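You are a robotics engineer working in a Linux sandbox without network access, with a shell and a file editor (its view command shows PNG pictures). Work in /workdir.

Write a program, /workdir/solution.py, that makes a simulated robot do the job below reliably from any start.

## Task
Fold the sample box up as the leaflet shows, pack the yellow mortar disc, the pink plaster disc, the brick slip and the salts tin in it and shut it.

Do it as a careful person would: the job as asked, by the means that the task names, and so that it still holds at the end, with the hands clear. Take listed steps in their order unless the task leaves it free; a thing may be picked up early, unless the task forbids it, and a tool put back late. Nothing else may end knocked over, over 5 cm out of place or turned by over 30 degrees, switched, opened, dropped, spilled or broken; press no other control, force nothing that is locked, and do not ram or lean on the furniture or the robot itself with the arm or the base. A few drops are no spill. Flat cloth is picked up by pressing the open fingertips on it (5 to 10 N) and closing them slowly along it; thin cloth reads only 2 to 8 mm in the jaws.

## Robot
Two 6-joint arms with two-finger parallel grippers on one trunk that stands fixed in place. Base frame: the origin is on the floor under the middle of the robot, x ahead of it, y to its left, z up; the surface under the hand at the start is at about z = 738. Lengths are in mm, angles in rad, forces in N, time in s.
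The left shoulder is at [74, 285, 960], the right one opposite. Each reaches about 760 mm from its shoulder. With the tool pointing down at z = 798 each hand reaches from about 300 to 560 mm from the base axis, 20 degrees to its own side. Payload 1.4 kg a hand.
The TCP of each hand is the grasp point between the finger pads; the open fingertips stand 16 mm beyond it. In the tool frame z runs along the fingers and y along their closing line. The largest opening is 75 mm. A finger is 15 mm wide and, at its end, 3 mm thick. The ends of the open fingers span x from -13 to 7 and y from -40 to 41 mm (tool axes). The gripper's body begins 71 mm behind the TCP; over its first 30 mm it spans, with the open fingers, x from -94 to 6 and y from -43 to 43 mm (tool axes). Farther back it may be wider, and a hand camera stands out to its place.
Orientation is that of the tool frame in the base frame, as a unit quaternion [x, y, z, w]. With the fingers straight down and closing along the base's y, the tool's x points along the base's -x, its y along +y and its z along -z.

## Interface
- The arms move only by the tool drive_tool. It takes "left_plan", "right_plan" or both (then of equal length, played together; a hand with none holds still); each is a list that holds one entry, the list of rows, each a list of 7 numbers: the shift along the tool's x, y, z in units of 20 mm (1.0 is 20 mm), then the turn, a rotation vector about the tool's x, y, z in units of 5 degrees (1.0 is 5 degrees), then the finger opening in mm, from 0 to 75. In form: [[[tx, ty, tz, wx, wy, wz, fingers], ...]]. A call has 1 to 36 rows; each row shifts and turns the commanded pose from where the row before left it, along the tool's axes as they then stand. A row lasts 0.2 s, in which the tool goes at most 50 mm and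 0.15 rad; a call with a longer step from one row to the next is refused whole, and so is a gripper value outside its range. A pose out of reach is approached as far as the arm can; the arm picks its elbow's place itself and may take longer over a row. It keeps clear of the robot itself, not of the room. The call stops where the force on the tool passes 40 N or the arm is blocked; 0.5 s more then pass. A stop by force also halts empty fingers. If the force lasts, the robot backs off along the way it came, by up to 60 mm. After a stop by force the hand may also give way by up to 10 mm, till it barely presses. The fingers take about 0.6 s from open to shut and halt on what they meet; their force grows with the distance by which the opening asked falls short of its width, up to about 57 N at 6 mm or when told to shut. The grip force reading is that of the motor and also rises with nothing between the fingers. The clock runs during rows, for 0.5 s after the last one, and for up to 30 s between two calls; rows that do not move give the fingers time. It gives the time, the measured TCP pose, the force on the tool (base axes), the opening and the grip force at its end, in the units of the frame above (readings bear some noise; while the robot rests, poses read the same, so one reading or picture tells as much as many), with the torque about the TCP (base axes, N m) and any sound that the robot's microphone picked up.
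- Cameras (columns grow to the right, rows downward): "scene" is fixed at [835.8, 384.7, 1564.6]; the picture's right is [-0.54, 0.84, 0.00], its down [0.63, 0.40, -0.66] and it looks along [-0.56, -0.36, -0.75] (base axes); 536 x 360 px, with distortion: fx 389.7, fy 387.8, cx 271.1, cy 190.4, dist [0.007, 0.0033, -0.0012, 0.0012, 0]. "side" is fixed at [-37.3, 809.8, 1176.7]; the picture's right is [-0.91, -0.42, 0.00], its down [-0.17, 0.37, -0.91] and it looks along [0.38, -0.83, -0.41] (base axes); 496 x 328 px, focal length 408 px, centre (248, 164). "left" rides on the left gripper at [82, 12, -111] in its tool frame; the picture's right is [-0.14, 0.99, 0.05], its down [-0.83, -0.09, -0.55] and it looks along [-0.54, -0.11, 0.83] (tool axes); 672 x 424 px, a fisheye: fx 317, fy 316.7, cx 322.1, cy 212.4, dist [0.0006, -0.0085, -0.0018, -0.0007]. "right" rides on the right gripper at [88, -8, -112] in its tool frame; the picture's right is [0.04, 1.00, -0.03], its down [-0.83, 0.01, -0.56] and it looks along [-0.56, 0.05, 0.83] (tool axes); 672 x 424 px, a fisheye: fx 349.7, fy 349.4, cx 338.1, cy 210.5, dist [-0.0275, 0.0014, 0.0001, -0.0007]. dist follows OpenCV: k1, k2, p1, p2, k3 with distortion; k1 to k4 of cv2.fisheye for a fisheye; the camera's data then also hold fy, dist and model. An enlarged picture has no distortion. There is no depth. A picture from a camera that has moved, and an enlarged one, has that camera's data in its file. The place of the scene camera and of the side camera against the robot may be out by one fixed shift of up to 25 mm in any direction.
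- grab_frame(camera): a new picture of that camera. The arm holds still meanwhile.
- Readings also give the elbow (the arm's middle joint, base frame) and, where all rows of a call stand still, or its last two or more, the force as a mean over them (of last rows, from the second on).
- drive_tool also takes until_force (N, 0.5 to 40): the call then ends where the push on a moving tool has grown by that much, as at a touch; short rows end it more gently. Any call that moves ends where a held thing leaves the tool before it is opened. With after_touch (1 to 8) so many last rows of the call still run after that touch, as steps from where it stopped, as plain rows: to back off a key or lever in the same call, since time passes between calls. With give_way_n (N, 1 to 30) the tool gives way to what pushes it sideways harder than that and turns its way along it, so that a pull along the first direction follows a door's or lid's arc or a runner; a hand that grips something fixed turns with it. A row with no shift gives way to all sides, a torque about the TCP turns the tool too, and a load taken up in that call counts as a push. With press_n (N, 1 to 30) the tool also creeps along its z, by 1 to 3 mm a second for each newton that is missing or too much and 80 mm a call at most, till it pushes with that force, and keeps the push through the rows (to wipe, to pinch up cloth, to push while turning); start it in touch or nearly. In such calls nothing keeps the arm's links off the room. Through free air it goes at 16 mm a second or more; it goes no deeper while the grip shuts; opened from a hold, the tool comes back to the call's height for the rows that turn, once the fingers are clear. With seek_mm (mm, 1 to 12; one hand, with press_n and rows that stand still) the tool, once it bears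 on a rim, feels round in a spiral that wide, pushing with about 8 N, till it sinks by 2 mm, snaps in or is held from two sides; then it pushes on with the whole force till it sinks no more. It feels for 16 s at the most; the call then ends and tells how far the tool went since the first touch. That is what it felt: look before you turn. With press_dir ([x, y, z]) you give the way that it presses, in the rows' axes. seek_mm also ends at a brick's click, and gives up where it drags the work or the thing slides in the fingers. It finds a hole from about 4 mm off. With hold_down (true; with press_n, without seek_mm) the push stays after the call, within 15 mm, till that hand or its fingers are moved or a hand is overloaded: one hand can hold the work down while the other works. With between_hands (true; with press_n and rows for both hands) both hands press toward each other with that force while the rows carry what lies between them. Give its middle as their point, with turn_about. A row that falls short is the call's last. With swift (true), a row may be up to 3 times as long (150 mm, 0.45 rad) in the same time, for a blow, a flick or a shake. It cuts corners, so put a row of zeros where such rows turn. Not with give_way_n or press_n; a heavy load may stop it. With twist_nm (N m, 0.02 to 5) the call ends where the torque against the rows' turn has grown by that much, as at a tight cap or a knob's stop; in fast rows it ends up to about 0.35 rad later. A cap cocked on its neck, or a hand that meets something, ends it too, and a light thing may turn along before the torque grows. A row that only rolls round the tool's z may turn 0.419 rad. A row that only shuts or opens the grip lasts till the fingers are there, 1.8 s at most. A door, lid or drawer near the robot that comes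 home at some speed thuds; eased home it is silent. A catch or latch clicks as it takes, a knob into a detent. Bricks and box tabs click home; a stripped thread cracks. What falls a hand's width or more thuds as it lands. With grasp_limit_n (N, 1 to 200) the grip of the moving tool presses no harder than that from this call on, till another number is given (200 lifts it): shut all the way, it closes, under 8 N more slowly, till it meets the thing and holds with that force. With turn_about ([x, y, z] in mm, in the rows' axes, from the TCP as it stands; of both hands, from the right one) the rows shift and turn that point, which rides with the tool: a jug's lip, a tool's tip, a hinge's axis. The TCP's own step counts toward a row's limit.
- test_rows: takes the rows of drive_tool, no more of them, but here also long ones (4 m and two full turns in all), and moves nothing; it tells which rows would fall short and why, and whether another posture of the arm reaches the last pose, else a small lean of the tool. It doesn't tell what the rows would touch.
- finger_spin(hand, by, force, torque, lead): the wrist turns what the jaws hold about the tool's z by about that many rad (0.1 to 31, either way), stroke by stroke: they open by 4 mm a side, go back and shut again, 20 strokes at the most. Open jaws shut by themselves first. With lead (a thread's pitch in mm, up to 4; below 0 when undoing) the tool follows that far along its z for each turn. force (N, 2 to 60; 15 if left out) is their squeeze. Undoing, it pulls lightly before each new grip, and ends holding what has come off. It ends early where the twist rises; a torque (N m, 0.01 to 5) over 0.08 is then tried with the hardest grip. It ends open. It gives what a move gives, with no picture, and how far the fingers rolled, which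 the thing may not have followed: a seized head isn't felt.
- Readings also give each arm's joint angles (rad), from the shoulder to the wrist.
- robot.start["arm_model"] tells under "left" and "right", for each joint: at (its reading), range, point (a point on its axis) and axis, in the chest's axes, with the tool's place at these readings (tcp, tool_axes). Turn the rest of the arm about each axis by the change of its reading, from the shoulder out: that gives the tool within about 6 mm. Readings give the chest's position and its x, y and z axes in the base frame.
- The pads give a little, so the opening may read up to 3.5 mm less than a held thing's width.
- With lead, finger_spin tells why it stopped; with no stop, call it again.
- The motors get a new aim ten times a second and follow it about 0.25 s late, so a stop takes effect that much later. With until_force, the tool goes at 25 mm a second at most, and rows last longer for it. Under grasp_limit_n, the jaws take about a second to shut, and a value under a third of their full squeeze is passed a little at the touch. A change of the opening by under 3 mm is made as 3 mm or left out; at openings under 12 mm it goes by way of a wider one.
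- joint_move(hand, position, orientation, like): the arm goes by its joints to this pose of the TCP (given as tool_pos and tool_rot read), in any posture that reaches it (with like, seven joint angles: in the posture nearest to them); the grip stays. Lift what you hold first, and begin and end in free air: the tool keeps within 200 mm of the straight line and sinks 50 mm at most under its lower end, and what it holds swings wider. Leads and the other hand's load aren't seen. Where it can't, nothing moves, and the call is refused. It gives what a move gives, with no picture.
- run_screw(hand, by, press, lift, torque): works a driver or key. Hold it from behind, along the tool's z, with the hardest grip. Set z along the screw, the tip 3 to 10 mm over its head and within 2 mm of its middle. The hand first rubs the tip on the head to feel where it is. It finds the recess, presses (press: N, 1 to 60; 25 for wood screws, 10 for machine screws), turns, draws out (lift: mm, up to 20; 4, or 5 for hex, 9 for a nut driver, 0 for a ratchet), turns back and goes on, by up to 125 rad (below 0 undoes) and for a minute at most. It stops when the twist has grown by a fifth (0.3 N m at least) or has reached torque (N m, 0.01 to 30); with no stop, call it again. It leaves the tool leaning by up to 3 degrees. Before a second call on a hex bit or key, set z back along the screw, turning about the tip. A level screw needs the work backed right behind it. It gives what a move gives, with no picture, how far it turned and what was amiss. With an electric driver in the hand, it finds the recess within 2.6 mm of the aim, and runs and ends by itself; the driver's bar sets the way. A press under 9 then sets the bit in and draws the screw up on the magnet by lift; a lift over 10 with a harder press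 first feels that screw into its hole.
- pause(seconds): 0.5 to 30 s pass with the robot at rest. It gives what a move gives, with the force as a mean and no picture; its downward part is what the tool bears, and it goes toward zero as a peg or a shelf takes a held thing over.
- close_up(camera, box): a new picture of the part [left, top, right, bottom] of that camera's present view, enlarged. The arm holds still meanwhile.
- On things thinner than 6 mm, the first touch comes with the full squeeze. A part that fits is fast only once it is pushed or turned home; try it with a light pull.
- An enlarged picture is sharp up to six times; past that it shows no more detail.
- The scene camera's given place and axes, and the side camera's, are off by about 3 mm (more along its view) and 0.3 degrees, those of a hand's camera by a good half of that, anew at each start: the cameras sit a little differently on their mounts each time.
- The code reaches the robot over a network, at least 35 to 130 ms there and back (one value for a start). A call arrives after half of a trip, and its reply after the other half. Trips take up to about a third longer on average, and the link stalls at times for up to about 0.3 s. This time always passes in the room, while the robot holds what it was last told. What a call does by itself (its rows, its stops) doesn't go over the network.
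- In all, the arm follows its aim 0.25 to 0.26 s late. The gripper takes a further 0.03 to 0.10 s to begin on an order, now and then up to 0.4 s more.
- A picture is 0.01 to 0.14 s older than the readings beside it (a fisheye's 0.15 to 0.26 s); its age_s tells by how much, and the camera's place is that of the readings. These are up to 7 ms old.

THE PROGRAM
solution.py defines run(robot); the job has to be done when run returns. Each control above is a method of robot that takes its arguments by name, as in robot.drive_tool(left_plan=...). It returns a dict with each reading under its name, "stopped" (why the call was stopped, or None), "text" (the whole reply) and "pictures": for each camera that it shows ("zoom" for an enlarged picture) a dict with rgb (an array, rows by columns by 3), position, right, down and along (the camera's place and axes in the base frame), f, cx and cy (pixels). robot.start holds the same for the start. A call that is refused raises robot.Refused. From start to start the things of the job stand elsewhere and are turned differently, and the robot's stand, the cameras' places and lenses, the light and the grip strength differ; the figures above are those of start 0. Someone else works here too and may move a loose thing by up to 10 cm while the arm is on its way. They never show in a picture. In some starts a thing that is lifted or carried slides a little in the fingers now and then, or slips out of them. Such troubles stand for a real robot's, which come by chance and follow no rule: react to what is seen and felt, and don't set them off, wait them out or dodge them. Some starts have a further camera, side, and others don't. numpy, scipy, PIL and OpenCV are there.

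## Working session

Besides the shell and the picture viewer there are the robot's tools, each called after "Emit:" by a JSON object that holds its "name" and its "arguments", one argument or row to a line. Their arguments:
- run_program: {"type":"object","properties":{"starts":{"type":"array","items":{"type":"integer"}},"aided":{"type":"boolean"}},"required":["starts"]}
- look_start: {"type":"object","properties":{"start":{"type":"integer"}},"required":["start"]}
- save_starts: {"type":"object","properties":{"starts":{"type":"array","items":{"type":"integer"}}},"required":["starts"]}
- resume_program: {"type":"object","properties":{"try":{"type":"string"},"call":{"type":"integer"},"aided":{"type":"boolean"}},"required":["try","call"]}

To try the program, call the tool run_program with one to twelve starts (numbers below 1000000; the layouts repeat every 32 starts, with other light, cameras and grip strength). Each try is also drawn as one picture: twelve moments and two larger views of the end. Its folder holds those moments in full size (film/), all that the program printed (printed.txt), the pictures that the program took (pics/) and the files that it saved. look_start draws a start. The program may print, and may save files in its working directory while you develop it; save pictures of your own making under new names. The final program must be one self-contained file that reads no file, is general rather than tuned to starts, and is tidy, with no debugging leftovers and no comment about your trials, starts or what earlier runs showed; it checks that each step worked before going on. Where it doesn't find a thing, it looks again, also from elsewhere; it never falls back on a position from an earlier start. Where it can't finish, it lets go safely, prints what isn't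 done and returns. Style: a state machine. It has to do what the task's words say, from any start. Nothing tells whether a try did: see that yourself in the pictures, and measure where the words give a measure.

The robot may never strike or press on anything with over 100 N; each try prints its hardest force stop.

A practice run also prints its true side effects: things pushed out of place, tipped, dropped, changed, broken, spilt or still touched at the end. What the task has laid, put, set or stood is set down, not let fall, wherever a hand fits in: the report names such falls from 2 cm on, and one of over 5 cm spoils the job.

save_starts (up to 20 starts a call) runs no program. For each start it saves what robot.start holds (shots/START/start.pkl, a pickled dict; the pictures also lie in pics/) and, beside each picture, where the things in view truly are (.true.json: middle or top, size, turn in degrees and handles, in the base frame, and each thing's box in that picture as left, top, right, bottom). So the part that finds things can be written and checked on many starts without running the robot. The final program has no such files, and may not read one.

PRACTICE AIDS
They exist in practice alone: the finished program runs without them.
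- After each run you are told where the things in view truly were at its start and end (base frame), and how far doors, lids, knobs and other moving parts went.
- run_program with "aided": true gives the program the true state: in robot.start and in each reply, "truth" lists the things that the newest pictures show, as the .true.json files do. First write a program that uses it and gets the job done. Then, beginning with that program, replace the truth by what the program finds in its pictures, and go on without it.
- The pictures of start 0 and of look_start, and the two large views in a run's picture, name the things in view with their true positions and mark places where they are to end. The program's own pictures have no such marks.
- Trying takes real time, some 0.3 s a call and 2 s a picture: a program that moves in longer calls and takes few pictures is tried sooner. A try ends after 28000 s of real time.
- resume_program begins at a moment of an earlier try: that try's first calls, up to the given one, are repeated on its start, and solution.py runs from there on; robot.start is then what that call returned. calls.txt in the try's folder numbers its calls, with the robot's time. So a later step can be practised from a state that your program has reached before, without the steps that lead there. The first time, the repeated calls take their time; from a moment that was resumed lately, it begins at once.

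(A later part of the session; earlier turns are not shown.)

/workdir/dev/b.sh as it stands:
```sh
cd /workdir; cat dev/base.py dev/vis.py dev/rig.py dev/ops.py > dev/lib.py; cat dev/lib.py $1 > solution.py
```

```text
truly, at the end (base frame, mm): sample box middle [457.0, -108.0, 734.0], turned -1.0 degrees; yellow mortar disc middle [407.0, -46.0, 745.0], turned -18.0 degrees; sample box inside top [457.0, -107.0, 735.0], turned -1.0 degrees; brick slip middle [504.0, -56.0, 744.0], turned -91.0 degrees; salts tin middle [407.0, -155.0, 744.0], turned -15.0 degrees; sample box wall top middle [455.0, -204.0, 791.0], turned to 80.6 degrees (shut 90.0, open 0.0); sample box front wall middle [455.0, -208.0, 762.0], turned to 89.6 degrees (shut 90.0, open 0.0); sample box inner wall middle [455.0, -201.0, 763.0], turned to 98.5 degrees (shut 90.0, open 0.0); sample box lid flap middle [455.0, -196.0, 760.0], turned to 85.8 degrees (shut 90.0, open 0.0); sample box left side middle [359.0, -107.0, 762.0], turned to 90.7 degrees (shut 90.0, open 0.0); sample box left lid wing middle [366.0, -103.0, 764.0], turned to 97.2 degrees (shut 90.0, open 0.0); sample box lid middle [457.0, -101.0, 787.0], turned to 94.1 degrees (shut 90.0, open 0.0); sample box left back ear middle [390.0, -12.0, 762.0], turned to 90.1 degrees (shut 90.0, open 0.0); sample box right lid wing middle [545.0, -106.0, 765.0], turned to 101.6 degrees (shut 90.0, open 0.0); sample box right side middle [554.0, -110.0, 762.0], turned to 91.2 degrees (shut 90.0, open 0.0); sample box back wall middle [458.0, -8.0, 762.0], turned to 87.9 degrees (shut 90.0, open 0.0)
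truly, parts that move: sample box left side turns from 90 (shut) to 0 (open) degrees: 0 at the start, 0 to 159.4 on the way, 90.7 at the end; sample box left front ear turns from 90 (shut) to 0 (open) degrees: -0 at the start, -67.2 to 172 on the way, 89.6 at the end; sample box front wall turns from 90 (shut) to 0 (open) degrees: -0 at the start, -0.1 to 90.6 on the way, 89.6 at the end; sample box left back ear turns from 90 (shut) to 0 (open) degrees: 0 at the start, -73.2 to 172 on the way, 90.1 at the end; sample box wall top turns from 90 (shut) to 0 (open) degrees: -0 at the start, -1.2 to 98 on the way, 80.6 at the end; sample box back wall turns from 90 (shut) to 0 (open) degrees: -0 at the start, -0.2 to 90.6 on the way, 87.9 at the end; sample box inner wall turns from 90 (shut) to 0 (open) degrees: -0 at the start, -0 to 111 on the way, 98.5 at the end; sample box right side turns from 90 (shut) to 0 (open) degrees: 0 at the start, 0 to 161 on the way, 91.2 at the end
539 done real=1109 {'packing': 5}

start 42: the program ran to its end; ended at 1512 s after 755 calls; force stops 1, the hardest at 40 N; side effects: none; picture: runs/085_start42/film.png
truly, at the start (base frame, mm): sample box middle [485.0, 269.0, 747.0], turned 14.0 degrees; yellow mortar disc middle [704.0, 51.0, 754.0], turned -86.0 degrees; sample box inside top [485.0, 270.0, 748.0], turned 14.0 degrees; pink plaster disc middle [478.0, -128.0, 754.0], turned 21.0 degrees; brick slip middle [542.0, 0.0, 755.0], turned 13.0 degrees; salts tin middle [417.0, 14.0, 755.0], turned 43.0 degrees; sample box left side middle [371.0, 239.0, 747.0], turned to 0.0 degrees (shut 90.0, open 0.0); sample box left back ear middle [341.0, 353.0, 747.0], turned to 0.0 degrees (shut 90.0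, open 0.0); sample box left front ear middle [400.0, 126.0, 747.0], turned to -0.0 degrees (shut 90.0, open 0.0); sample box back wall middle [456.0, 383.0, 747.0], turned to -0.0 degrees (shut 90.0, open 0.0); sample box left lid wing middle [322.0, 469.0, 747.0], turned to 0.0 degrees (shut 90.0, open 0.0); sample box front wall middle [515.0, 154.0, 747.0], turned to -0.0 degrees (shut 90.0, open 0.0); sample box wall top middle [522.0, 126.0, 747.0], turned to -0.0 degrees (shut 90.0, open 0.0); sample box inner wall middle [529.0, 99.0, 747.0], turned to -0.0 degrees (shut 90.0, open 0.0); sample box lid middle [428.0, 492.0, 747.0], turned to 0.0 degrees (shut 90.0, open 0.0); sample box right side middle [600.0, 298.0, 747.0], turned to 0.0 degrees (shut 90.0, open 0.0)
truly, at the end (base frame, mm): sample box middle [485.0, -57.0, 747.0], turned 1.0 degrees; yellow mortar disc middle [439.0, -103.0, 757.0], turned -162.0 degrees; sample box inside top [485.0, -55.0, 748.0], turned 1.0 degrees; salts tin middle [523.0, -103.0, 758.0], turned 59.0 degrees; sample box wall top middle [486.0, -146.0, 799.0], turned to 80.2 degrees (shut 90.0, open 0.0); sample box front wall middle [486.0, -149.0, 773.0], turned to 89.5 degrees (shut 90.0, open 0.0); sample box inner wall middle [486.0, -142.0, 774.0], turned to 98.9 degrees (shut 90.0, open 0.0); sample box lid flap middle [486.0, -137.0, 770.0], turned to 85.4 degrees (shut 90.0, open 0.0); sample box left side middle [393.0, -57.0, 773.0], turned to 90.3 degrees (shut 90.0, open 0.0); sample box left lid wing middle [400.0, -53.0, 775.0], turned to 100.0 degrees (shut 90.0, open 0.0); sample box left back ear middle [421.0, 32.0, 772.0], turned to 89.5 degrees (shut 90.0, open 0.0); sample box lid middle [485.0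, -49.0, 795.0], turned to 94.4 degrees (shut 90.0, open 0.0); sample box back wall middle [484.0, 37.0, 773.0], turned to 87.7 degrees (shut 90.0, open 0.0); sample box right lid wing middle [569.0, -51.0, 775.0], turned to 101.8 degrees (shut 90.0, open 0.0); sample box right back ear middle [548.0, 33.0, 772.0], turned to 89.5 degrees (shut 90.0, open 0.0); sample box right side middle [578.0, -56.0, 773.0], turned to 90.7 degrees (shut 90.0, open 0.0)
truly, parts that move: sample box left side turns from 90 (shut) to 0 (open) degrees: 0 at the start, 0 to 151.6 on the way, 90.3 at the end; sample box left back ear turns from 90 (shut) to 0 (open) degrees: 0 at the start, -40.9 to 172 on the way, 89.5 at the end; sample box left front ear turns from 90 (shut) to 0 (open) degrees: -0 at the start, -48.2 to 172 on the way, 89.6 at the end; sample box back wall turns from 90 (shut) to 0 (open) degrees: -0 at the start, -0.9 to 90.7 on the way, 87.7 at the end; sample box left lid wing turns from 90 (shut) to 0 (open) degrees: 0 at the start, 0 to 168 on the way, 100 at the end; sample box front wall turns from 90 (shut) to 0 (open) degrees: -0 at the start, -0.1 to 90.7 on the way, 89.5 at the end; sample box wall top turns from 90 (shut) to 0 (open) degrees: -0 at the start, -1.4 to 97.9 on the way, 80.2 at the end; sample box inner wall turns from 90 (shut) to 0 (open) degrees: -0 at the start, -0 to 110.2 on the way, 98.9 at the end
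While locking the front wall: stopped in row 6 (left hand): the force on the tool passed its limit at 40 N (the readings are from after the stop); the commanded pose is now the measured one
While folding the wings: the card's edge keeps slipping off the finger
755 done real=1542 {'e front wall': 2, 'recovering': 2, 'ng the wingR': 2, 'packing': 6}

start 45: the program ran to its end; ended at 1669 s after 793 calls; force stops 0; side effects: none; picture: runs/085_start45/film.png
truly, at the start (base frame, mm): sample box middle [388.0, 280.0, 731.0], turned -10.0 degrees; yellow mortar disc middle [323.0, 11.0, 738.0], turned -59.0 degrees; sample box inside top [389.0, 282.0, 733.0], turned -10.0 degrees; pink plaster disc middle [340.0, -96.0, 738.0], turned 103.0 degrees; brick slip middle [441.0, -4.0, 740.0], turned 42.0 degrees; salts tin middle [544.0, -35.0, 739.0], turned -122.0 degrees; sample box left side middle [268.0, 302.0, 731.0], turned to 0.0 degrees (shut 90.0, open 0.0); sample box left front ear middle [249.0, 190.0, 731.0], turned to -0.0 degrees (shut 90.0, open 0.0); sample box front wall middle [369.0, 169.0, 731.0], turned to -0.0 degrees (shut 90.0, open 0.0); sample box wall top middle [364.0, 141.0, 731.0], turned to -0.0 degrees (shut 90.0, open 0.0); sample box left back ear middle [288.0, 412.0, 731.0], turned to 0.0 degrees (shut 90.0, open 0.0); sample box inner wall middle [359.0, 113.0, 731.0], turned to -0.0 degrees (shut 90.0, open 0.0); sample box back wall middle [408.0, 392.0, 731.0], turned to -0.0 degrees (shut 90.0, open 0.0); sample box right side middle [508.0, 259.0, 731.0], turned to 0.0 degrees (shut 90.0, open 0.0); sample box right front ear middle [488.0, 147.0, 731.0], turned to -0.0 degrees (shut 90.0, open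 0.0); sample box right back ear middle [528.0, 370.0, 731.0], turned to 0.0 degrees (shut 90.0, open 0.0)
truly, at the end (base frame, mm): sample box middle [478.0, -268.0, 731.0], turned -7.0 degrees; yellow mortar disc middle [519.0, -305.0, 741.0], turned -111.0 degrees; sample box inside top [478.0, -266.0, 733.0], turned -7.0 degrees; pink plaster disc middle [427.0, -296.0, 741.0], turned 65.0 degrees; brick slip middle [439.0, -217.0, 743.0], turned 83.0 degrees; salts tin middle [528.0, -221.0, 742.0], turned -130.0 degrees; sample box left side middle [382.0, -257.0, 757.0], turned to 90.4 degrees (shut 90.0, open 0.0); sample box left lid wing middle [400.0, -116.0, 854.0], turned to 82.7 degrees (shut 90.0, open 0.0); sample box wall top middle [468.0, -352.0, 783.0], turned to 81.2 degrees (shut 90.0, open 0.0); sample box left back ear middle [420.0, -176.0, 757.0], turned to 89.0 degrees (shut 90.0, open 0.0); sample box inner wall middle [468.0, -348.0, 758.0], turned to 97.9 degrees (shut 90.0, open 0.0); sample box front wall middle [467.0, -355.0, 757.0], turned to 89.5 degrees (shut 90.0, open 0.0); sample box lid flap middle [499.0, -84.0, 936.0], turned to 48.1 degrees (shut 90.0, open 0.0); sample box lid middle [496.0, -111.0, 842.0], turned to 19.7 degrees (shut 90.0, open 0.0); sample box back wall middle [490.0, -163.0, 750.0], turned to 45.3 degrees (shut 90.0, open 0.0); sample box right lid wing middle [581.0, -137.0, 854.0], turned to 102.5 degrees (shut 90.0, open 0.0)
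truly, parts that move: sample box left side turns from 90 (shut) to 0 (open) degrees: 0 at the start, 0 to 160.1 on the way, 90.4 at the end; sample box left front ear turns from 90 (shut) to 0 (open) degrees: -0 at the start, -76.4 to 171.8 on the way, 89.6 at the end; sample box front wall turns from 90 (shut) to 0 (open) degrees: -0 at the start, -0.1 to 90.7 on the way, 89.5 at the end; sample box wall top turns from 90 (shut) to 0 (open) degrees: -0 at the start, -1.3 to 98.1 on the way, 81.2 at the end; sample box left back ear turns from 90 (shut) to 0 (open) degrees: 0 at the start, -71.2 to 160.4 on the way, 89 at the end; sample box inner wall turns from 90 (shut) to 0 (open) degrees: -0 at the start, -0 to 112.1 on the way, 97.9 at the end; sample box back wall turns from 90 (shut) to 0 (open) degrees: -0 at the start, -0.1 to 90.8 on the way, 45.3 at the end; sample box right side turns from 90 (shut) to 0 (open) degrees: 0 at the start, 0 to 160.7 on the way, 88.8 at the end
While folding the sides: the box isn't where it was
While shutting the lid: the box isn't where it was
While shutting the lid: the box isn't where it was
Giving up: shutting the lid failed 6 times
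Not done: shutting the lid, taking the hands away
793 done real=1795 {'ng the sideR': 2, 'recovering': 3, 'ng the wingL': 3, 'packing': 5, 'ting the lid': 7}

start 48: the program ran to its end; ended at 1470 s after 683 calls; force stops 0; side effects: none; picture: runs/085_start48/film.png
truly, at the start (base frame, mm): sample box middle [496.0, 179.0, 741.0], turned -37.0 degrees; yellow mortar disc middle [283.0, -67.0, 749.0], turned -42.0 degrees; sample box inside top [497.0, 181.0, 742.0], turned -37.0 degrees; pink plaster disc middle [307.0, -210.0, 749.0], turned -146.0 degrees; brick slip middle [384.0, -84.0, 748.0], turned -78.0 degrees; salts tin middle [483.0, -311.0, 749.0], turned 25.0 degrees; sample box left front ear middle [327.0, 168.0, 741.0], turned to -0.0 degrees (shut 90.0, open 0.0); sample box wall top middle [412.0, 67.0, 741.0], turned to -0.0 degrees (shut 90.0, open 0.0); sample box inner wall middle [394.0, 43.0, 741.0], turned to -0.0 degrees (shut 90.0, open 0.0); sample box front wall middle [430.0, 91.0, 741.0], turned to -0.0 degrees (shut 90.0, open 0.0); sample box left side middle [393.0, 257.0, 741.0], turned to 0.0 degrees (shut 90.0, open 0.0); sample box right front ear middle [533.0, 13.0, 741.0], turned to -0.0 degrees (shut 90.0, open 0.0); sample box left back ear middle [459.0, 344.0, 741.0], turned to 0.0 degrees (shut 90.0, open 0.0); sample box right side middle [599.0, 102.0, 741.0], turned to 0.0 degrees (shut 90.0, open 0.0); sample box back wall middle [563.0, 268.0, 741.0], turned to -0.0 degrees (shut 90.0, open 0.0); sample box right back ear middle [665.0, 190.0, 741.0], turned to 0.0 degrees (shut 90.0, open 0.0)
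truly, at the end (base frame, mm): sample box middle [532.0, -36.0, 741.0], turned -1.0 degrees; yellow mortar disc middle [482.0, -67.0, 752.0], turned -84.0 degrees; pink plaster disc middle [582.0, -68.0, 752.0], turned -115.0 degrees; brick slip middle [481.0, 0.0, 751.0], turned -91.0 degrees; sample box wall top middle [530.0, -116.0, 795.0], turned to 80.5 degrees (shut 90.0, open 0.0); sample box left back ear middle [462.0, 47.0, 768.0], turned to 89.5 degrees (shut 90.0, open 0.0); sample box front wall middle [530.0, -120.0, 768.0], turned to 89.6 degrees (shut 90.0, open 0.0); sample box inner wall middle [530.0, -113.0, 769.0], turned to 98.7 degrees (shut 90.0, open 0.0); sample box left side middle [431.0, -33.0, 768.0], turned to 90.6 degrees (shut 90.0, open 0.0); sample box lid flap middle [530.0, -108.0, 766.0], turned to 85.2 degrees (shut 90.0, open 0.0); sample box left lid wing middle [438.0, -29.0, 770.0], turned to 97.4 degrees (shut 90.0, open 0.0); sample box back wall middle [534.0, 49.0, 768.0], turned to 87.8 degrees (shut 90.0, open 0.0); sample box lid middle [532.0, -29.0, 791.0], turned to 94.6 degrees (shut 90.0, open 0.0); sample box right back ear middle [606.0, 43.0, 767.0], turned to 90.0 degrees (shut 90.0, open 0.0)
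truly, parts that move: sample box left front ear turns from 90 (shut) to 0 (open) degrees: -0 at the start, -72.2 to 172 on the way, 89.6 at the end; sample box wall top turns from 90 (shut) to 0 (open) degrees: -0 at the start, -1.1 to 97.1 on the way, 80.5 at the end; sample box inner wall turns from 90 (shut) to 0 (open) degrees: -0 at the start, -0 to 110.9 on the way, 98.7 at the end; sample box front wall turns from 90 (shut) to 0 (open) degrees: -0 at the start, -0.1 to 90.8 on the way, 89.6 at the end; sample box left side turns from 90 (shut) to 0 (open) degrees: 0 at the start, 0 to 159 on the way, 90.6 at the end; sample box right front ear turns from 90 (shut) to 0 (open) degrees: -0 at the start, -78.9 to 172 on the way, 89.6 at the end; sample box left back ear turns from 90 (shut) to 0 (open) degrees: 0 at the start, -65.5 to 172 on the way, 89.5 at the end; sample box right side turns from 90 (shut) to 0 (open) degrees: 0 at the start, 0 to 161.4 on the way, 91.4 at the end
While folding the sides: stopped in row 5 (right hand): the held thing left the tool; the commanded pose is now the measured one
While folding the wings: the finger lost the panel
683 done real=1584 {'ng the sideR': 2, 'recovering': 2, 'ng the wingR': 2, 'cing the box': 2, 'packing': 5}

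start 43: the program ran to its end; ended at 1195 s after 593 calls; force stops 0; side effects: none; picture: runs/085_start43/film.png
truly, at the start (base frame, mm): sample box middle [520.0, 164.0, 751.0], turned 16.0 degrees; yellow mortar disc middle [580.0, -93.0, 759.0], turned 99.0 degrees; sample box inside top [520.0, 165.0, 753.0], turned 16.0 degrees; pink plaster disc middle [405.0, -289.0, 759.0], turned 76.0 degrees; brick slip middle [503.0, -286.0, 759.0], turned -109.0 degrees; salts tin middle [678.0, -231.0, 759.0], turned 142.0 degrees; sample box left side middle [396.0, 128.0, 751.0], turned to 0.0 degrees (shut 90.0, open 0.0); sample box left front ear middle [427.0, 20.0, 751.0], turned to -0.0 degrees (shut 90.0, open 0.0); sample box left back ear middle [366.0, 236.0, 751.0], turned to 0.0 degrees (shut 90.0, open 0.0); sample box front wall middle [551.0, 56.0, 751.0], turned to -0.0 degrees (shut 90.0, open 0.0); sample box back wall middle [490.0, 272.0, 751.0], turned to -0.0 degrees (shut 90.0, open 0.0); sample box left lid wing middle [345.0, 346.0, 751.0], turned to 0.0 degrees (shut 90.0, open 0.0); sample box wall top middle [559.0, 27.0, 751.0], turned to -0.0 degrees (shut 90.0, open 0.0); sample box inner wall middle [567.0, -2.0, 751.0], turned to -0.0 degrees (shut 90.0, open 0.0); sample box lid middle [461.0, 375.0, 751.0], turned to -0.0 degrees (shut 90.0, open 0.0); sample box right side middle [645.0, 199.0, 751.0], turned to 0.0 degrees (shut 90.0, open 0.0)
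truly, at the end (base frame, mm): sample box middle [507.0, -127.0, 751.0], turned 0.0 degrees; yellow mortar disc middle [561.0, -163.0, 762.0], turned 99.0 degrees; pink plaster disc middle [451.0, -83.0, 762.0], turned 107.0 degrees; brick slip middle [556.0, -87.0, 762.0], turned -89.0 degrees; salts tin middle [455.0, -158.0, 762.0], turned -171.0 degrees; sample box left side middle [404.0, -127.0, 778.0], turned to 89.7 degrees (shut 90.0, open 0.0); sample box wall top middle [507.0, -209.0, 805.0], turned to 81.6 degrees (shut 90.0, open 0.0); sample box left lid wing middle [413.0, -123.0, 781.0], turned to 102.2 degrees (shut 90.0, open 0.0); sample box front wall middle [507.0, -213.0, 778.0], turned to 89.5 degrees (shut 90.0, open 0.0); sample box inner wall middle [507.0, -206.0, 779.0], turned to 97.6 degrees (shut 90.0, open 0.0); sample box lid flap middle [507.0, -201.0, 776.0], turned to 85.3 degrees (shut 90.0, open 0.0); sample box lid middle [507.0, -120.0, 801.0], turned to 94.5 degrees (shut 90.0, open 0.0); sample box left back ear middle [433.0, -45.0, 778.0], turned to 89.5 degrees (shut 90.0, open 0.0); sample box back wall middle [507.0, -41.0, 778.0], turned to 87.8 degrees (shut 90.0, open 0.0); sample box right lid wing middle [601.0, -122.0, 781.0], turned to 102.5 degrees (shut 90.0, open 0.0); sample box right side middle [610.0, -127.0, 778.0], turned to 90.2 degrees (shut 90.0, open 0.0)
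truly, parts that move: sample box left side turns from 90 (shut) to 0 (open) degrees: 0 at the start, 0 to 160.7 on the way, 89.7 at the end; sample box left front ear turns from 90 (shut) to 0 (open) degrees: -0 at the start, -78 to 172 on the way, 89.6 at the end; sample box left back ear turns from 90 (shut) to 0 (open) degrees: 0 at the start, -77.7 to 160 on the way, 89.5 at the end; sample box front wall turns from 90 (shut) to 0 (open) degrees: -0 at the start, -0.1 to 90.7 on the way, 89.5 at the end; sample box back wall turns from 90 (shut) to 0 (open) degrees: -0 at the start, -0.4 to 90.5 on the way, 87.8 at the end; sample box left lid wing turns from 90 (shut) to 0 (open) degrees: 0 at the start, 0 to 172 on the way, 102.2 at the end; sample box wall top turns from 90 (shut) to 0 (open) degrees: -0 at the start, -0.6 to 97.9 on the way, 81.6 at the end; sample box inner wall turns from 90 (shut) to 0 (open) degrees: -0 at the start, -0 to 110.1 on the way, 97.6 at the end
593 done real=1212 {'ng the wingR': 2, 'cing the box': 2, 'packing': 5}
```

```bash
cd /workdir; ls; wc -l src/*; cat b.sh; ls runs | tail -30
```

```text
b.sh
dev
pics
runs
shots
solution.py
src
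start0
   208 src/a_geometry.py
   144 src/b_box.py
   161 src/c_arms.py
   163 src/d_vision.py
   133 src/e_things.py
   108 src/e_track.py
   185 src/f_bench.py
   409 src/g_plans.py
   172 src/h_watch.py
   200 src/i_carry.py
   328 src/j_fold.py
   162 src/k_job.py
  2373 total
#!/bin/bash
# usage: b.sh "python settings"
cd /workdir; cat src/*.py dev/harness.py > solution.py
echo "RESUME=None;FIX='';UNTIL=();WATCH=();CAMS=();CHEAT=False;LIMIT=5000;MAXREC=3;$1" >> solution.py
077_start19
077_start21
077_start22
077_start5
078_start14
079_start14
080_start22
081_start22
082_start19
082_start21
082_start22
082_start23
082_start24
082_start25
082_start26
082_start27
082_start30
082_start31
083_start31
084_start27
085_start21
085_start23
085_start24
085_start27
085_start31
085_start37
085_start42
085_start43
085_start45
085_start48
```

```bash
cd /workdir; cat src/k_job.py
```

```text
# --------------------------------------------------------------------------
# The state machine
# --------------------------------------------------------------------------

class GiveUp(Exception):
    """A step has been tried too often."""


class Job(Folder):
    """Each state looks at what is still to be done, does one thing of it and names the next state."""
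    STEPS = {"survey": "finding the box", "sides": "folding the sides", "ears": "folding the ears",
             "front": "locking the front wall", "back": "folding the back wall and the flap", "wings": "folding the wings",
             "line_up": "placing the box", "pack": "packing the samples", "shut": "shutting the lid",
             "finish": "taking the hands away"}

    def __init__(self, robot):
        super().__init__(robot)
        self.tries = Counter()
        self.state = self.step = "survey"
        self.unsure = []
        self.unseen = set()

    def attempt(self, what, limit, panels=()):
        """Count one more try; the panels are those whose angles it may change."""
        self.tries[what] += 1
        self.unsure = list(panels)
        if self.tries[what] > limit:
            raise GiveUp(f"{what} failed {limit} times")
        return self.tries[what]

    def survey(self):
        self.attempt("finding the box", 4)
        self.find_all()
        return "sides"

    def flanges(self, names, goal):
        """Fold one of the panels that lean out too far. Tells whether there was one."""
        names = [name for name in names
                 if name not in self.creased or self.box.angles[name] < 88 - 3 * self.tries["folding the " + name]]
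        if names:
            name = self.handiest(names, flange_step)
            self.attempt("folding the " + name, 7, self.box.family(name))
            self.fold_flange(name, goal)
        return bool(names)

    def sides(self):
        return "check" if self.flanges(("sideL", "sideR"), 164) else "ears"

    def ears(self):
        names = [name for name, angle in self.box.angles.items() if "ear" in name and angle < 80 - 3 * self.tries["folding the " + name]]
        if not names:
            return "front"
        name = self.handiest(names, ear_step)
        self.attempt("folding the " + name, 6, self.box.family(self.box.panels[name].parent))
        self.fold_ear(name, 167)
        return "check"

    def front(self):
        if self.locked():
            return "back"
        self.attempt("locking the front wall", 6, self.box.family("front"))
        self.roll_front()
        return "check"

    def back(self):
        if self.box.angles["flap"] > 42:
            return "wings"
        self.attempt("creasing the back wall", 5, LID_PANELS)
        self.crease_back()
        return "check"

    def wings(self):
        return "check" if self.flanges(("wingL", "wingR"), 164) else "line_up"

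    def line_up(self):
        moves = self.attempt("placing the box", 8)
        plan = self.plan(shut_step(self.box), content=moves > 1)
        if plan.pose is self.box.pose:
            return "pack"
        self.drag(plan)
        return "line_up"

    def pack(self):
        self.attempt("packing", 30)
        for name in sorted(self.unseen | set(TINTS) - set(self.samples)):
            self.seek(name)
            self.unseen.discard(name)
        for name in filter(self.is_packed, TINTS):
            if self.misplacement(name).any() and self.tries["moving the " + name] < 3:
                self.attempt("moving the " + name, 3)
                if self.shove(name, [(0, self.misplacement(name))]):
                    return "check"
        loose = [name for name in sorted(TINTS, key=BRICK.__ne__) if not self.is_packed(name)]
        if not loose:
            return "shut"
        if any(self.carry(name, *self.berths(name)) for name in loose):
            return "check"
        if not any(self.set_aside(name, *self.footprint(self.box.pose)) for name in loose):
            self.draw_near(loose[0])
        return "pack"

    def shut(self):
        lowered = self.box.angles["back"] + self.box.angles["lid"] > 160 and len(self.unseen) > 2
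        if lowered and self.closed:
            return "finish"
        self.attempt("shutting the lid", 6, LID_PANELS)
        self.shut_lid(lowered)
        return "check"

    def finish(self):
        self.attempt("taking the hands away", 3)
        self.park()
        return "done"

    def check(self):
        """See what came of the last move: the box's place, the panels' angles and the samples in the box."""
        if self.locked():
            self.box.angles.update(front=90, top=82, inner=98)
            self.unsure = [name for name in self.unsure if name not in self.box.family("front")]
        views = self.observe(self.unsure)
        packed = [name for name in TINTS if self.is_packed(name)]
        seen = self.samples_in(views, packed, self.box.pose[:3, 3], self.box.b + 20) if packed else {}
        self.samples.update(seen)
        self.unseen = set(packed) - set(seen)
        return self.step

    def recover(self):
        self.attempt("recovering", 25, self.unsure)
        for hand in HANDS:
            self.let_go(hand)
        return "check" if self.box and self.step != "survey" else self.step

    def give_up(self):
        for hand in HANDS:
            self.let_go(hand)
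        with suppress(Trouble):
            self.park()
        steps = list(self.STEPS)
        print("Not done:", ", ".join(self.STEPS[step] for step in steps[steps.index(self.step):]))
        return "done"

    def advance(self):
        working = self.state in self.STEPS
        if working:
            self.step = self.state
        try:
            self.state = getattr(self, self.state)()
            if working:
                self.setbacks = 0
        except Trouble as trouble:
            self.setbacks += 1
            print(f"While {self.STEPS[self.step]}: {trouble}")
            self.state = "recover"
        except GiveUp as reason:
            print(f"Giving up: {reason}")
            self.state = "give_up"


def run(robot):
    job = Job(robot)
    while job.state != "done":
        job.advance()
```

```bash
cd /workdir; cat src/j_fold.py
```

```text
# --------------------------------------------------------------------------
# Folding
# --------------------------------------------------------------------------

# So many mm of a finger's way are lost before flat card follows it.
SLACK = 16.0


class Folder(Carrier):
    """Carries out the steps on the card."""

    def __init__(self, robot):
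        super().__init__(robot)
        self.closed = False
        self.pinched, self.creased = set(), set()

    def take_up(self, step):
        """Bring the box to where a step can be done and both hands to where it begins; gives the plan."""
        for moves in range(12):
            plan = self.plan(step, content=moves > 0)
            if plan.pose is not self.box.pose:
                self.drag(plan)
            elif not self.make_room(plan.work.sweep, plan.hold.sweep, self.footprint(plan.pose)):
                self.begin(plan)
                return plan
        raise Trouble("the box doesn't come to lie where the hands can work on it")

    def begin(self, plan):
        self.arrive({pick.hand: Way(self.box.pose @ pick.first.pose, pick.first.opening) for pick in (plan.work, plan.hold)})
        self.glance()

    def drag(self, later):
        """Slide the box to the place of a later plan, in as many goes as that takes."""
        for _ in range(8):
            if self.lies_at(later.pose):
                return
            left = inv(self.box.pose) @ later.pose
            for share in (1, 0.7, 0.45, 0.25):
                shift = between(np.eye(4), left, [share], PIVOT)[0] if self.box.walls() else tr(*share * left[:3, 3])
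                pull = shift if self.box.walls() else tr(*shift[:3, 3] * (1 + SLACK / norm(shift[:3, 3])))
                step = drag_step(self.box, pull)
                plan = self.plan_at(step, self.fits(step, 2), self.box.pose)
                if plan:
                    break
            else:
                raise Trouble("the hands can't slide the box")
            if not self.make_room(plan.work.sweep, later.work.sweep, later.hold.sweep, self.footprint(later.pose)):
                self.slide(plan, pull, shift)

    def slide(self, plan, pull, shift):
        hand, pose = plan.work.hand, plan.work.how
        self.begin(plan)
        self.take_hold(plan.work, 15)
        force = np.zeros(3) if self.box.walls() else down(15) + 6 * pull[:3, 3] / norm(pull[:3, 3])
        self.move({hand: [Way(T @ pose, 0, force) for T in between(np.eye(4), pull, np.linspace(0, 1, 6), PIVOT)]
                   + [Way(pull @ pose, 0, force * (0, 0, 0.5))]}, step=8)
        self.move({hand: [Way(pull @ pose, min(plan.work.first.opening, 30))]}, hold=2)
        self.rise(hand)
        self.place_box(self.box.pose @ shift)
        self.observe([] if self.locked() else self.box.walls(), 30)

    def take_hold(self, hold, force=PRESS):
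        """Pinch a wall with open fingers, or press the card down with shut ones."""
        if hold.first.opening:
            self.move({hold.hand: [Way(hold.how, 40), Way(hold.how, 0)]}, hold=2, grasp_limit_n=200)
        else:
            self.move({hold.hand: [Way(tr(0, 0, 10) @ hold.how, 0), Way(hold.how), Way(hold.how, 0, down(force))]})
        if norm(self.where(hold.hand) - apply(hold.how, TIP)) > 12:
            raise Trouble(f"the {hold.hand} hand didn't get to its hold")

    def leave_hold(self, hold):
        self.move({hold.hand: [Way(hold.how, min(hold.first.opening, 30))]}, hold=2)
        self.move({hold.hand: [Way(hold.first.pose)]})

    def pinch_up(self, hand, flange):
        """Lift a flat panel's edge: squeeze the panel against the finger that stands beside its crease, and tilt the hand.

        Where the edge slips off the finger, the crease has given a little, and the next go is easier.
        """
        arm, place, wide = self.arms[hand], flange.straddle, flange.wide
        stand, tip = place(wide, -2.5), finger(flange.side, 25)
        for _ in range(4):
            self.move({hand: [Way(place(wide, -2.5, 8), wide), Way(stand), Way(stand, wide, down(5)), Way(stand, wide, down(PRESS))]},
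                      point=tip, grasp_limit_n=200)
            self.move({hand: [Way(place(flange.span, -2.8), 0, down(PRESS))]}, rows=3, hold=3, point=tip, grasp_limit_n=16)
            tilt = 0
            for tilts, squeeze in (((-3, -3, -3, -3, -2, -1, 0, 2, 4, 6), 16), ((8, 10, 12, 13), 20), ((15, 18, 24, 35), 25)):
                if arm.gap > 30:
                    ways = [Way(place(arm.gap - (t - tilt) / 6, t), 0, flange.press(t)) for t in tilts]
                    self.move({hand: ways}, step=6, hold=2, point=finger(flange.side, arm.gap - 15), loose=True, grasp_limit_n=squeeze)
                    tilt = tilts[-1]
            lifted = tilt > 20 and arm.gap > 20
            eased = [Way(place(arm.gap + 3, tilt), min(75, arm.gap + 5), down(force)) for force in (15, 14, 12, 3)]
            self.move({hand: eased + [Way(place(75, tilt), 75, down(2)), Way(place(75, tilt / 2, 6))]},
                      point=finger(flange.side, 60), loose=True, grasp_limit_n=14)
            self.move({hand: [Way(place(75, 0, 8))]}, grasp_limit_n=200)
            if not tilt:
                raise Trouble("the finger missed the card's edge")
            if lifted:
                return
        raise Trouble("the card's edge keeps slipping off the finger")

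    def expose_edge(self, hand, flange, name):
        """Bring the outer finger above a panel's edge, and get that clear of the table unless an earlier try did so."""
        if self.box.angles[name] < (9 if name in self.pinched else 22):
            self.pinched.add(name)
            self.pinch_up(hand, flange)
        else:
            self.move({hand: [flange.hook_at((-flange.width - 10, 0, 65))]}, grasp_limit_n=200)

    def swing_over(self, hand, flange, angle, goal):
        """Catch a raised panel with the outer finger and feel it round its crease, to the goal or as far as it goes."""
        width, hook, push = flange.width, flange.hook, 3
        x, _, z = np.maximum(apply(ry(angle), (-width, 0, 0)) + down(14), (-width, 0, -1))
        self.move({hand: [flange.hook_at((-width - 8, 0, z + 9)), flange.hook_at((-width - 8, 0, z), down(2 * (z < 1))),
                          flange.hook_at((x, 0, z), (4 if angle < 30 else 1, 0, 0))]}, step=8, point=hook, grasp_limit_n=200)
        for count in range(30):
            x, _, z = apply(inv(flange.crease), self.where(hand, hook))
            flank = 10 if x < -1 else 0
            before, angle = angle, 180 - np.degrees(np.arctan2(z + flank, x))
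            if count > 1 and angle > before + 50:
                raise Trouble("the finger lost the panel")
            if angle > min(goal - 4, 158) or push >= 19:
                return angle
            stalled = angle < before + 5
            push = min(19, push + 4 * stalled) if angle > 125 else np.clip(push + 2 * stalled - 0.5, 3, 11)
            inward = (push + 4) / np.tan(np.radians(np.clip(angle + 25, 45, 90)))
            place = apply(ry(min(angle + 18, goal + 3)), (-width if flank else 11 - width, 0, 0)) + down(flank)
            force = apply(ry(angle + np.interp(angle, (100, 130), (5, -5))), (inward, 0, push))
            self.move({hand: [flange.hook_at(place, force)]}, step=6, point=hook)
        raise Trouble("the panel doesn't fold over")

    def fold_flange(self, name, goal):
        """Fold a side or a wing right over and hold it there, so that it springs back to upright."""
        plan = self.take_up(flange_step(self.box, name))
        hand, flange, angle = plan.work.hand, plan.work.how, self.box.angles[name]
        self.take_hold(plan.hold)
        self.expose_edge(hand, flange, name)
        angle = self.swing_over(hand, flange, np.clip(angle, 14, 70), goal)
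        self.creased.add(name)
        self.box.angles[name] = 92
        self.call("pause", seconds=8)
        self.move({hand: [flange.push(angle), flange.push(125), flange.push(100), flange.hook_at((-15, 0, 45)),
                          flange.hook_at((-15, 0, 75))]}, point=flange.hook)
        self.leave_hold(plan.hold)

    def fold_ear(self, name, furthest):
        plan = self.take_up(ear_step(self.box, name))
        hand, ear = plan.work.hand, plan.work.how
        start = -60 if self.box.angles[name] < 30 else 0
        self.take_hold(plan.hold)
        first = ear.push(start, gap=6)
        self.move({hand: [Way(raised(first.pose, self.box.H + 20), 0), first]}, grasp_limit_n=200)
        self.move({hand: [ear.push(angle, 1) for angle in np.arange(start + 15, furthest - 10, 15)] + [ear.push(furthest, 3)]},
                  step=12, hold=10)
        last, self.box.angles[name] = ear.push(65), 92
        self.move({hand: [ear.push(angle) for angle in np.linspace(furthest, 65, 5)] + [Way(raised(last.pose, self.box.H + 20))]})
        self.leave_hold(plan.hold)

    def roll_front(self):
        """Raise the front wall, roll the inner wall over the ears and press its tabs home."""
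        plan = self.take_up(front_step(self.box))
        hand, front, angles = plan.work.hand, plan.work.how, self.box.angles
        self.take_hold(plan.hold)
        if angles["front"] > 30 and angles["top"] + angles["inner"] > 70:
            start = angles["front"] - 8
            self.move({hand: [front.shoulder(start, 12, -50), front.shoulder(start, 12)]}, step=12, grasp_limit_n=200)
            self.move({hand: [front.shoulder(wall) for wall in np.linspace(start, 92, 6)]}, step=6)
        else:
            if angles["front"] < 15:
                self.raise_front(hand, front)
            self.move({hand: [front.push_at(front.place(2.3, 1.95)), front.push_at(front.place(2.2, 0.8))]}, point=front.pusher)
            self.move({hand: [front.push_at(front.place(*p)) for p in ((1.43, 0.86), (0.9, 1.34), (0.05, 1.62))]}, step=10, point=front.pusher)
            self.move({hand: [front.roll(angle) for angle in range(15, 91, 15)]}, step=5, point=front.pusher)
        angles.update(front=52, top=53, inner=45)
        if self.draw_in(hand, front):
            self.press_tabs(hand, front)
        self.move({hand: [front.astride(0, 12)._replace(opening=55)]}, hold=2, grasp_limit_n=200)
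        self.rise(hand)
        self.leave_hold(plan.hold)

    def raise_front(self, hand, front):
        """Lift the front by its cut edge, till its crease at the floor has given."""
        hook, end = front.flange.hook, self.box.end
        self.expose_edge(hand, front.flange, "inner")
        self.move({hand: [front.hook_at((0, -end - 4, 0)), front.hook_at((0, 6 - end, -2)),
                          front.hook_at((0, 2 - end, -2), (0, 4, 0))]}, step=4, point=hook)
        for wall, roll in ((5, 20), (15, 32), (30, 32), (50, 30), (68, 25)):
            self.move({hand: [front.lift(wall, roll)]}, step=6, point=hook)
        self.move({hand: [front.hook_at(front.place(*p)) for p in ((1.25, 1.52), (2.05, 1.07), (2.3, 1.8))]}, step=15, point=hook)

    def draw_in(self, hand, front):
        """Slide the fingers down astride the rolled wall and shut them. Tells whether its two sides have come together.

        Where the tabs jam on the floor, the fingers let go a little and take a deeper grip.
        """
        arm, H = self.arms[hand], self.box.H
        self.move({hand: [front.push_at((0, H - 14 - self.box.b, z), lean, (0, 1, 0)) for z, lean in ((H - 15, 8), (23, 0))]},
                  step=5, hold=1, point=front.pusher)
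        for opening, z, force in ((H - 20, 18, 5), (H - 24, 11, 6), (H - 32, 10, 3), (0, 10, 0), (0, 10, 0)):
            self.move({hand: [front.astride(opening, z, force)]}, rows=3, hold=1, loose=True)
        for force in (6, 9, 12):
            if 11 < arm.gap < 30:
                self.move({hand: [front.astride(arm.gap + 9, 8, force)]}, rows=3, hold=2, loose=True)
                self.move({hand: [front.astride(0, 8)]}, rows=4, hold=3, loose=True)
        return 5 < arm.gap < 16

    def press_tabs(self, hand, front):
        """Pinch the rolled wall and push it down, with a new grip each time, till both tabs have clicked."""
        for _ in range(9):
            if self.locked():
                break
            self.move({hand: [front.astride(0, 10)._replace(opening=16)] * 3 + [front.astride(0, 25)._replace(opening=16)]}, hold=1)
            self.move({hand: [front.astride(0, 25)]}, hold=5, grasp_limit_n=24)
            for squeeze in (24, 19, 14, 9):
                if not self.locked() and self.where(hand)[2] > 7:
                    self.move({hand: [front.astride(0, 20, 33)]}, hold=2, grasp_limit_n=squeeze)
            self.move({hand: [front.astride(0, 12)]})

    def locked(self):
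        return self.heard.count("click") > 1

    def crease_back(self):
        """Take the lid by its flap, swing it up so that the back wall's crease breaks in, and fold the flap."""
        plan = self.take_up(back_step(self.box))
        hand, lid = plan.work.hand, plan.work.how
        self.take_hold(plan.hold)
        if self.box.angles["flap"] < 10:
            self.pinch_up(hand, lid.flange)
        self.move({hand: [Way(plan.work.first.pose)]})
        self.travel(hand, self.box.pose @ lid.approach(60).pose, 25)
        self.move({hand: [lid.approach(14), lid.pinch(0, 28)._replace(opening=25)]}, step=12)
        self.move({hand: [lid.pinch(0, 34)]}, hold=4, grasp_limit_n=25)
        self.move({hand: [lid.swing(back) for back in np.linspace(0, lid.highest, 10)]}, step=12, hold=10)
        self.move({hand: [lid.swing(back) for back in np.linspace(lid.highest, 0, 10)]}, step=15)
        self.move({hand: [lid.pinch(0, flap) for flap in (45, 60, 80, 100, 120)]}, hold=2)
        self.box.angles["flap"] = 58
        self.move({hand: [lid.pinch(0, 90), lid.pinch(0, 65), lid.pinch(0, 65)._replace(opening=30)]}, hold=3, grasp_limit_n=200)
        self.move({hand: [lid.pinch(0, 65, 110)._replace(opening=30)]})
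        self.leave_hold(plan.hold)

    def shut_lid(self, lowered):
        plan = self.take_up(shut_step(self.box))
        if lowered or self.lower_lid(plan.work.how, plan.hold):
            self.box.angles.update(back=89, lid=92, flap=88)
            self.closed = self.press_lid(plan.work.how)
            self.rise("left")

    def lower_lid(self, lid, hold):
        """Swing the lid over while the right hand keeps the box in place, and tuck the flap in. Tells whether that is in."""
        box = self.box
        if box.angles["back"] < 25:
            self.raise_lid(lid, hold)
        else:
            self.right_lid(lid, hold)
        box.angles.update(back=52, lid=45, flap=65)
        self.place_box(box.pose @ tr(0, min(0, self.where("right")[1] + box.b + 4)))
        tucked = self.hook_flap(lid) and self.tuck_flap(lid)
        self.move({"left": [lid.push(91, 81, 0.65, down(2)) if tucked else lid.push(91, lid.ajar - 5, 0.65)],
                   "right": [stop_at(box, 10, 6, 0, 24), stop_at(box, -3, 25, 0, 24)]}, step=4)
        self.move({"right": [stop_at(box, -40, 30), stop_at(box, -70, 40)]})
        if not tucked:
            self.move({"left": [lid.push(back, 45, 0.75) for back in (90, 70, 50, 30)]})
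        return tucked

    def raise_lid(self, lid, hold):
        """Lift the lid off the table and over the box. The fingers wriggle under it, or else they would stick to its flap."""
        self.take_hold(hold)
        self.move({"left": [lid.behind(12)]}, grasp_limit_n=200)
        self.move({"left": [lid.behind(10, 18 - 3 * k, 14 * (-1) ** k) for k in range(11)]}, step=10)
        self.move({"left": [lid.carry(back) for back in (7, 15, 30, 45, 60, 70)]}, step=12)
        for angles in ((75, 0, 0.35), (92, 0, 0.3), (92, 10, 0.48), (92, 20, 0.63), (90, 8, 0.65)):
            self.move({"left": [lid.push(*angles)]}, step=12)
        self.leave_hold(hold)
        self.block_front(hold)
        self.move({"left": [lid.push(92, angle, 0.65) for angle in np.linspace(20, lid.ajar, 4)]}, step=12)

    def right_lid(self, lid, hold):
        """Bring a lid that stands half open over the box: the back wall goes first, so that the wings pass the ears."""
        back, angle = self.box.angles["back"], min(self.box.angles["lid"], 50)
        self.block_front(hold)
        self.move({"left": [lid.push(back, angle - 45, 0.6), lid.push(back - 15, angle - 20, 0.2)]}, grasp_limit_n=200)
        self.move({"left": [lid.push(back, angle, 0.12) for back in np.linspace(back, 95, 4)]}, step=8)
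        self.move({"left": [lid.push(94, angle + 5, 0.3), lid.push(92, lid.ajar, 0.65)]}, step=10)

    def block_front(self, hold):
        self.move({"right": [Way(tr(0, -70, 0) @ hold.first.pose)]
                   + [stop_at(self.box, y, z) for y, z in ((-60, 20), (-20, -14), (-4, -14))]})

    def hook_flap(self, lid):
        """Bend the flap down with the fingers' flank till their tip is behind the front wall, like a shoehorn."""
        box = self.box
        if lid.felt(self.where("left")) < lid.ajar - 10:
            self.move({"right": [stop_at(box, -30, -10), stop_at(box, -30, 25)]})
            return False
        self.move({"right": [stop_at(box, -25, -10), stop_at(box, -35, 20, 0, 40)]})
        for more in (0, 9, 18):
            self.move({"right": [stop_at(box, y + more, z, push, lean) for y, z, push, lean in
                                 ((-8, 20, 0, 40), (5, 14, 1, 38), (18, 6, 2, 30), (22, -9, 2, 24))]}, step=5, hold=2)
            _, y, z = self.where("right") - (0, -box.b, box.H)
            if y > 10 and z < -2:
                self.place_box(box.pose @ tr(0, more))
                return True
        return False

    def tuck_flap(self, lid):
        """Press the lid down ever harder, so that the flap slides in along the fingers; these make room as it comes."""
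        box = self.box
        entering, inside = lid.angle_at(box.w + 6), lid.angle_at(box.w - 12)
        for k in range(12):
            angle = lid.felt(self.where("left"))
            if angle > inside:
                return True
            room = np.interp(angle, (entering, inside), (0, 7))
            self.move({"left": [lid.push(91, min(lid.ajar + 4 * k + 4, 82), 0.65, (0, -1, -1 - k))],
                       "right": [stop_at(box, 19 - room, room - 8, 1.5, 24)]}, step=5)
        return False

    def press_lid(self, lid):
        """Press the lid flush with the walls. Easing off in between frees a flap that has caught on a sample."""
        for force in (10, 12, 16, 20):
            self.move({"left": [lid.push(91, 78, 0.65)]}, hold=2)
            self.move({"left": [lid.push(91, 90, 0.65, (0, -1, -3)), lid.push(92, 90, 0.65, (0, -2, -force))]}, step=6, hold=3)
            if self.where("left")[2] < self.box.H + 4:
                return True
        return False
```

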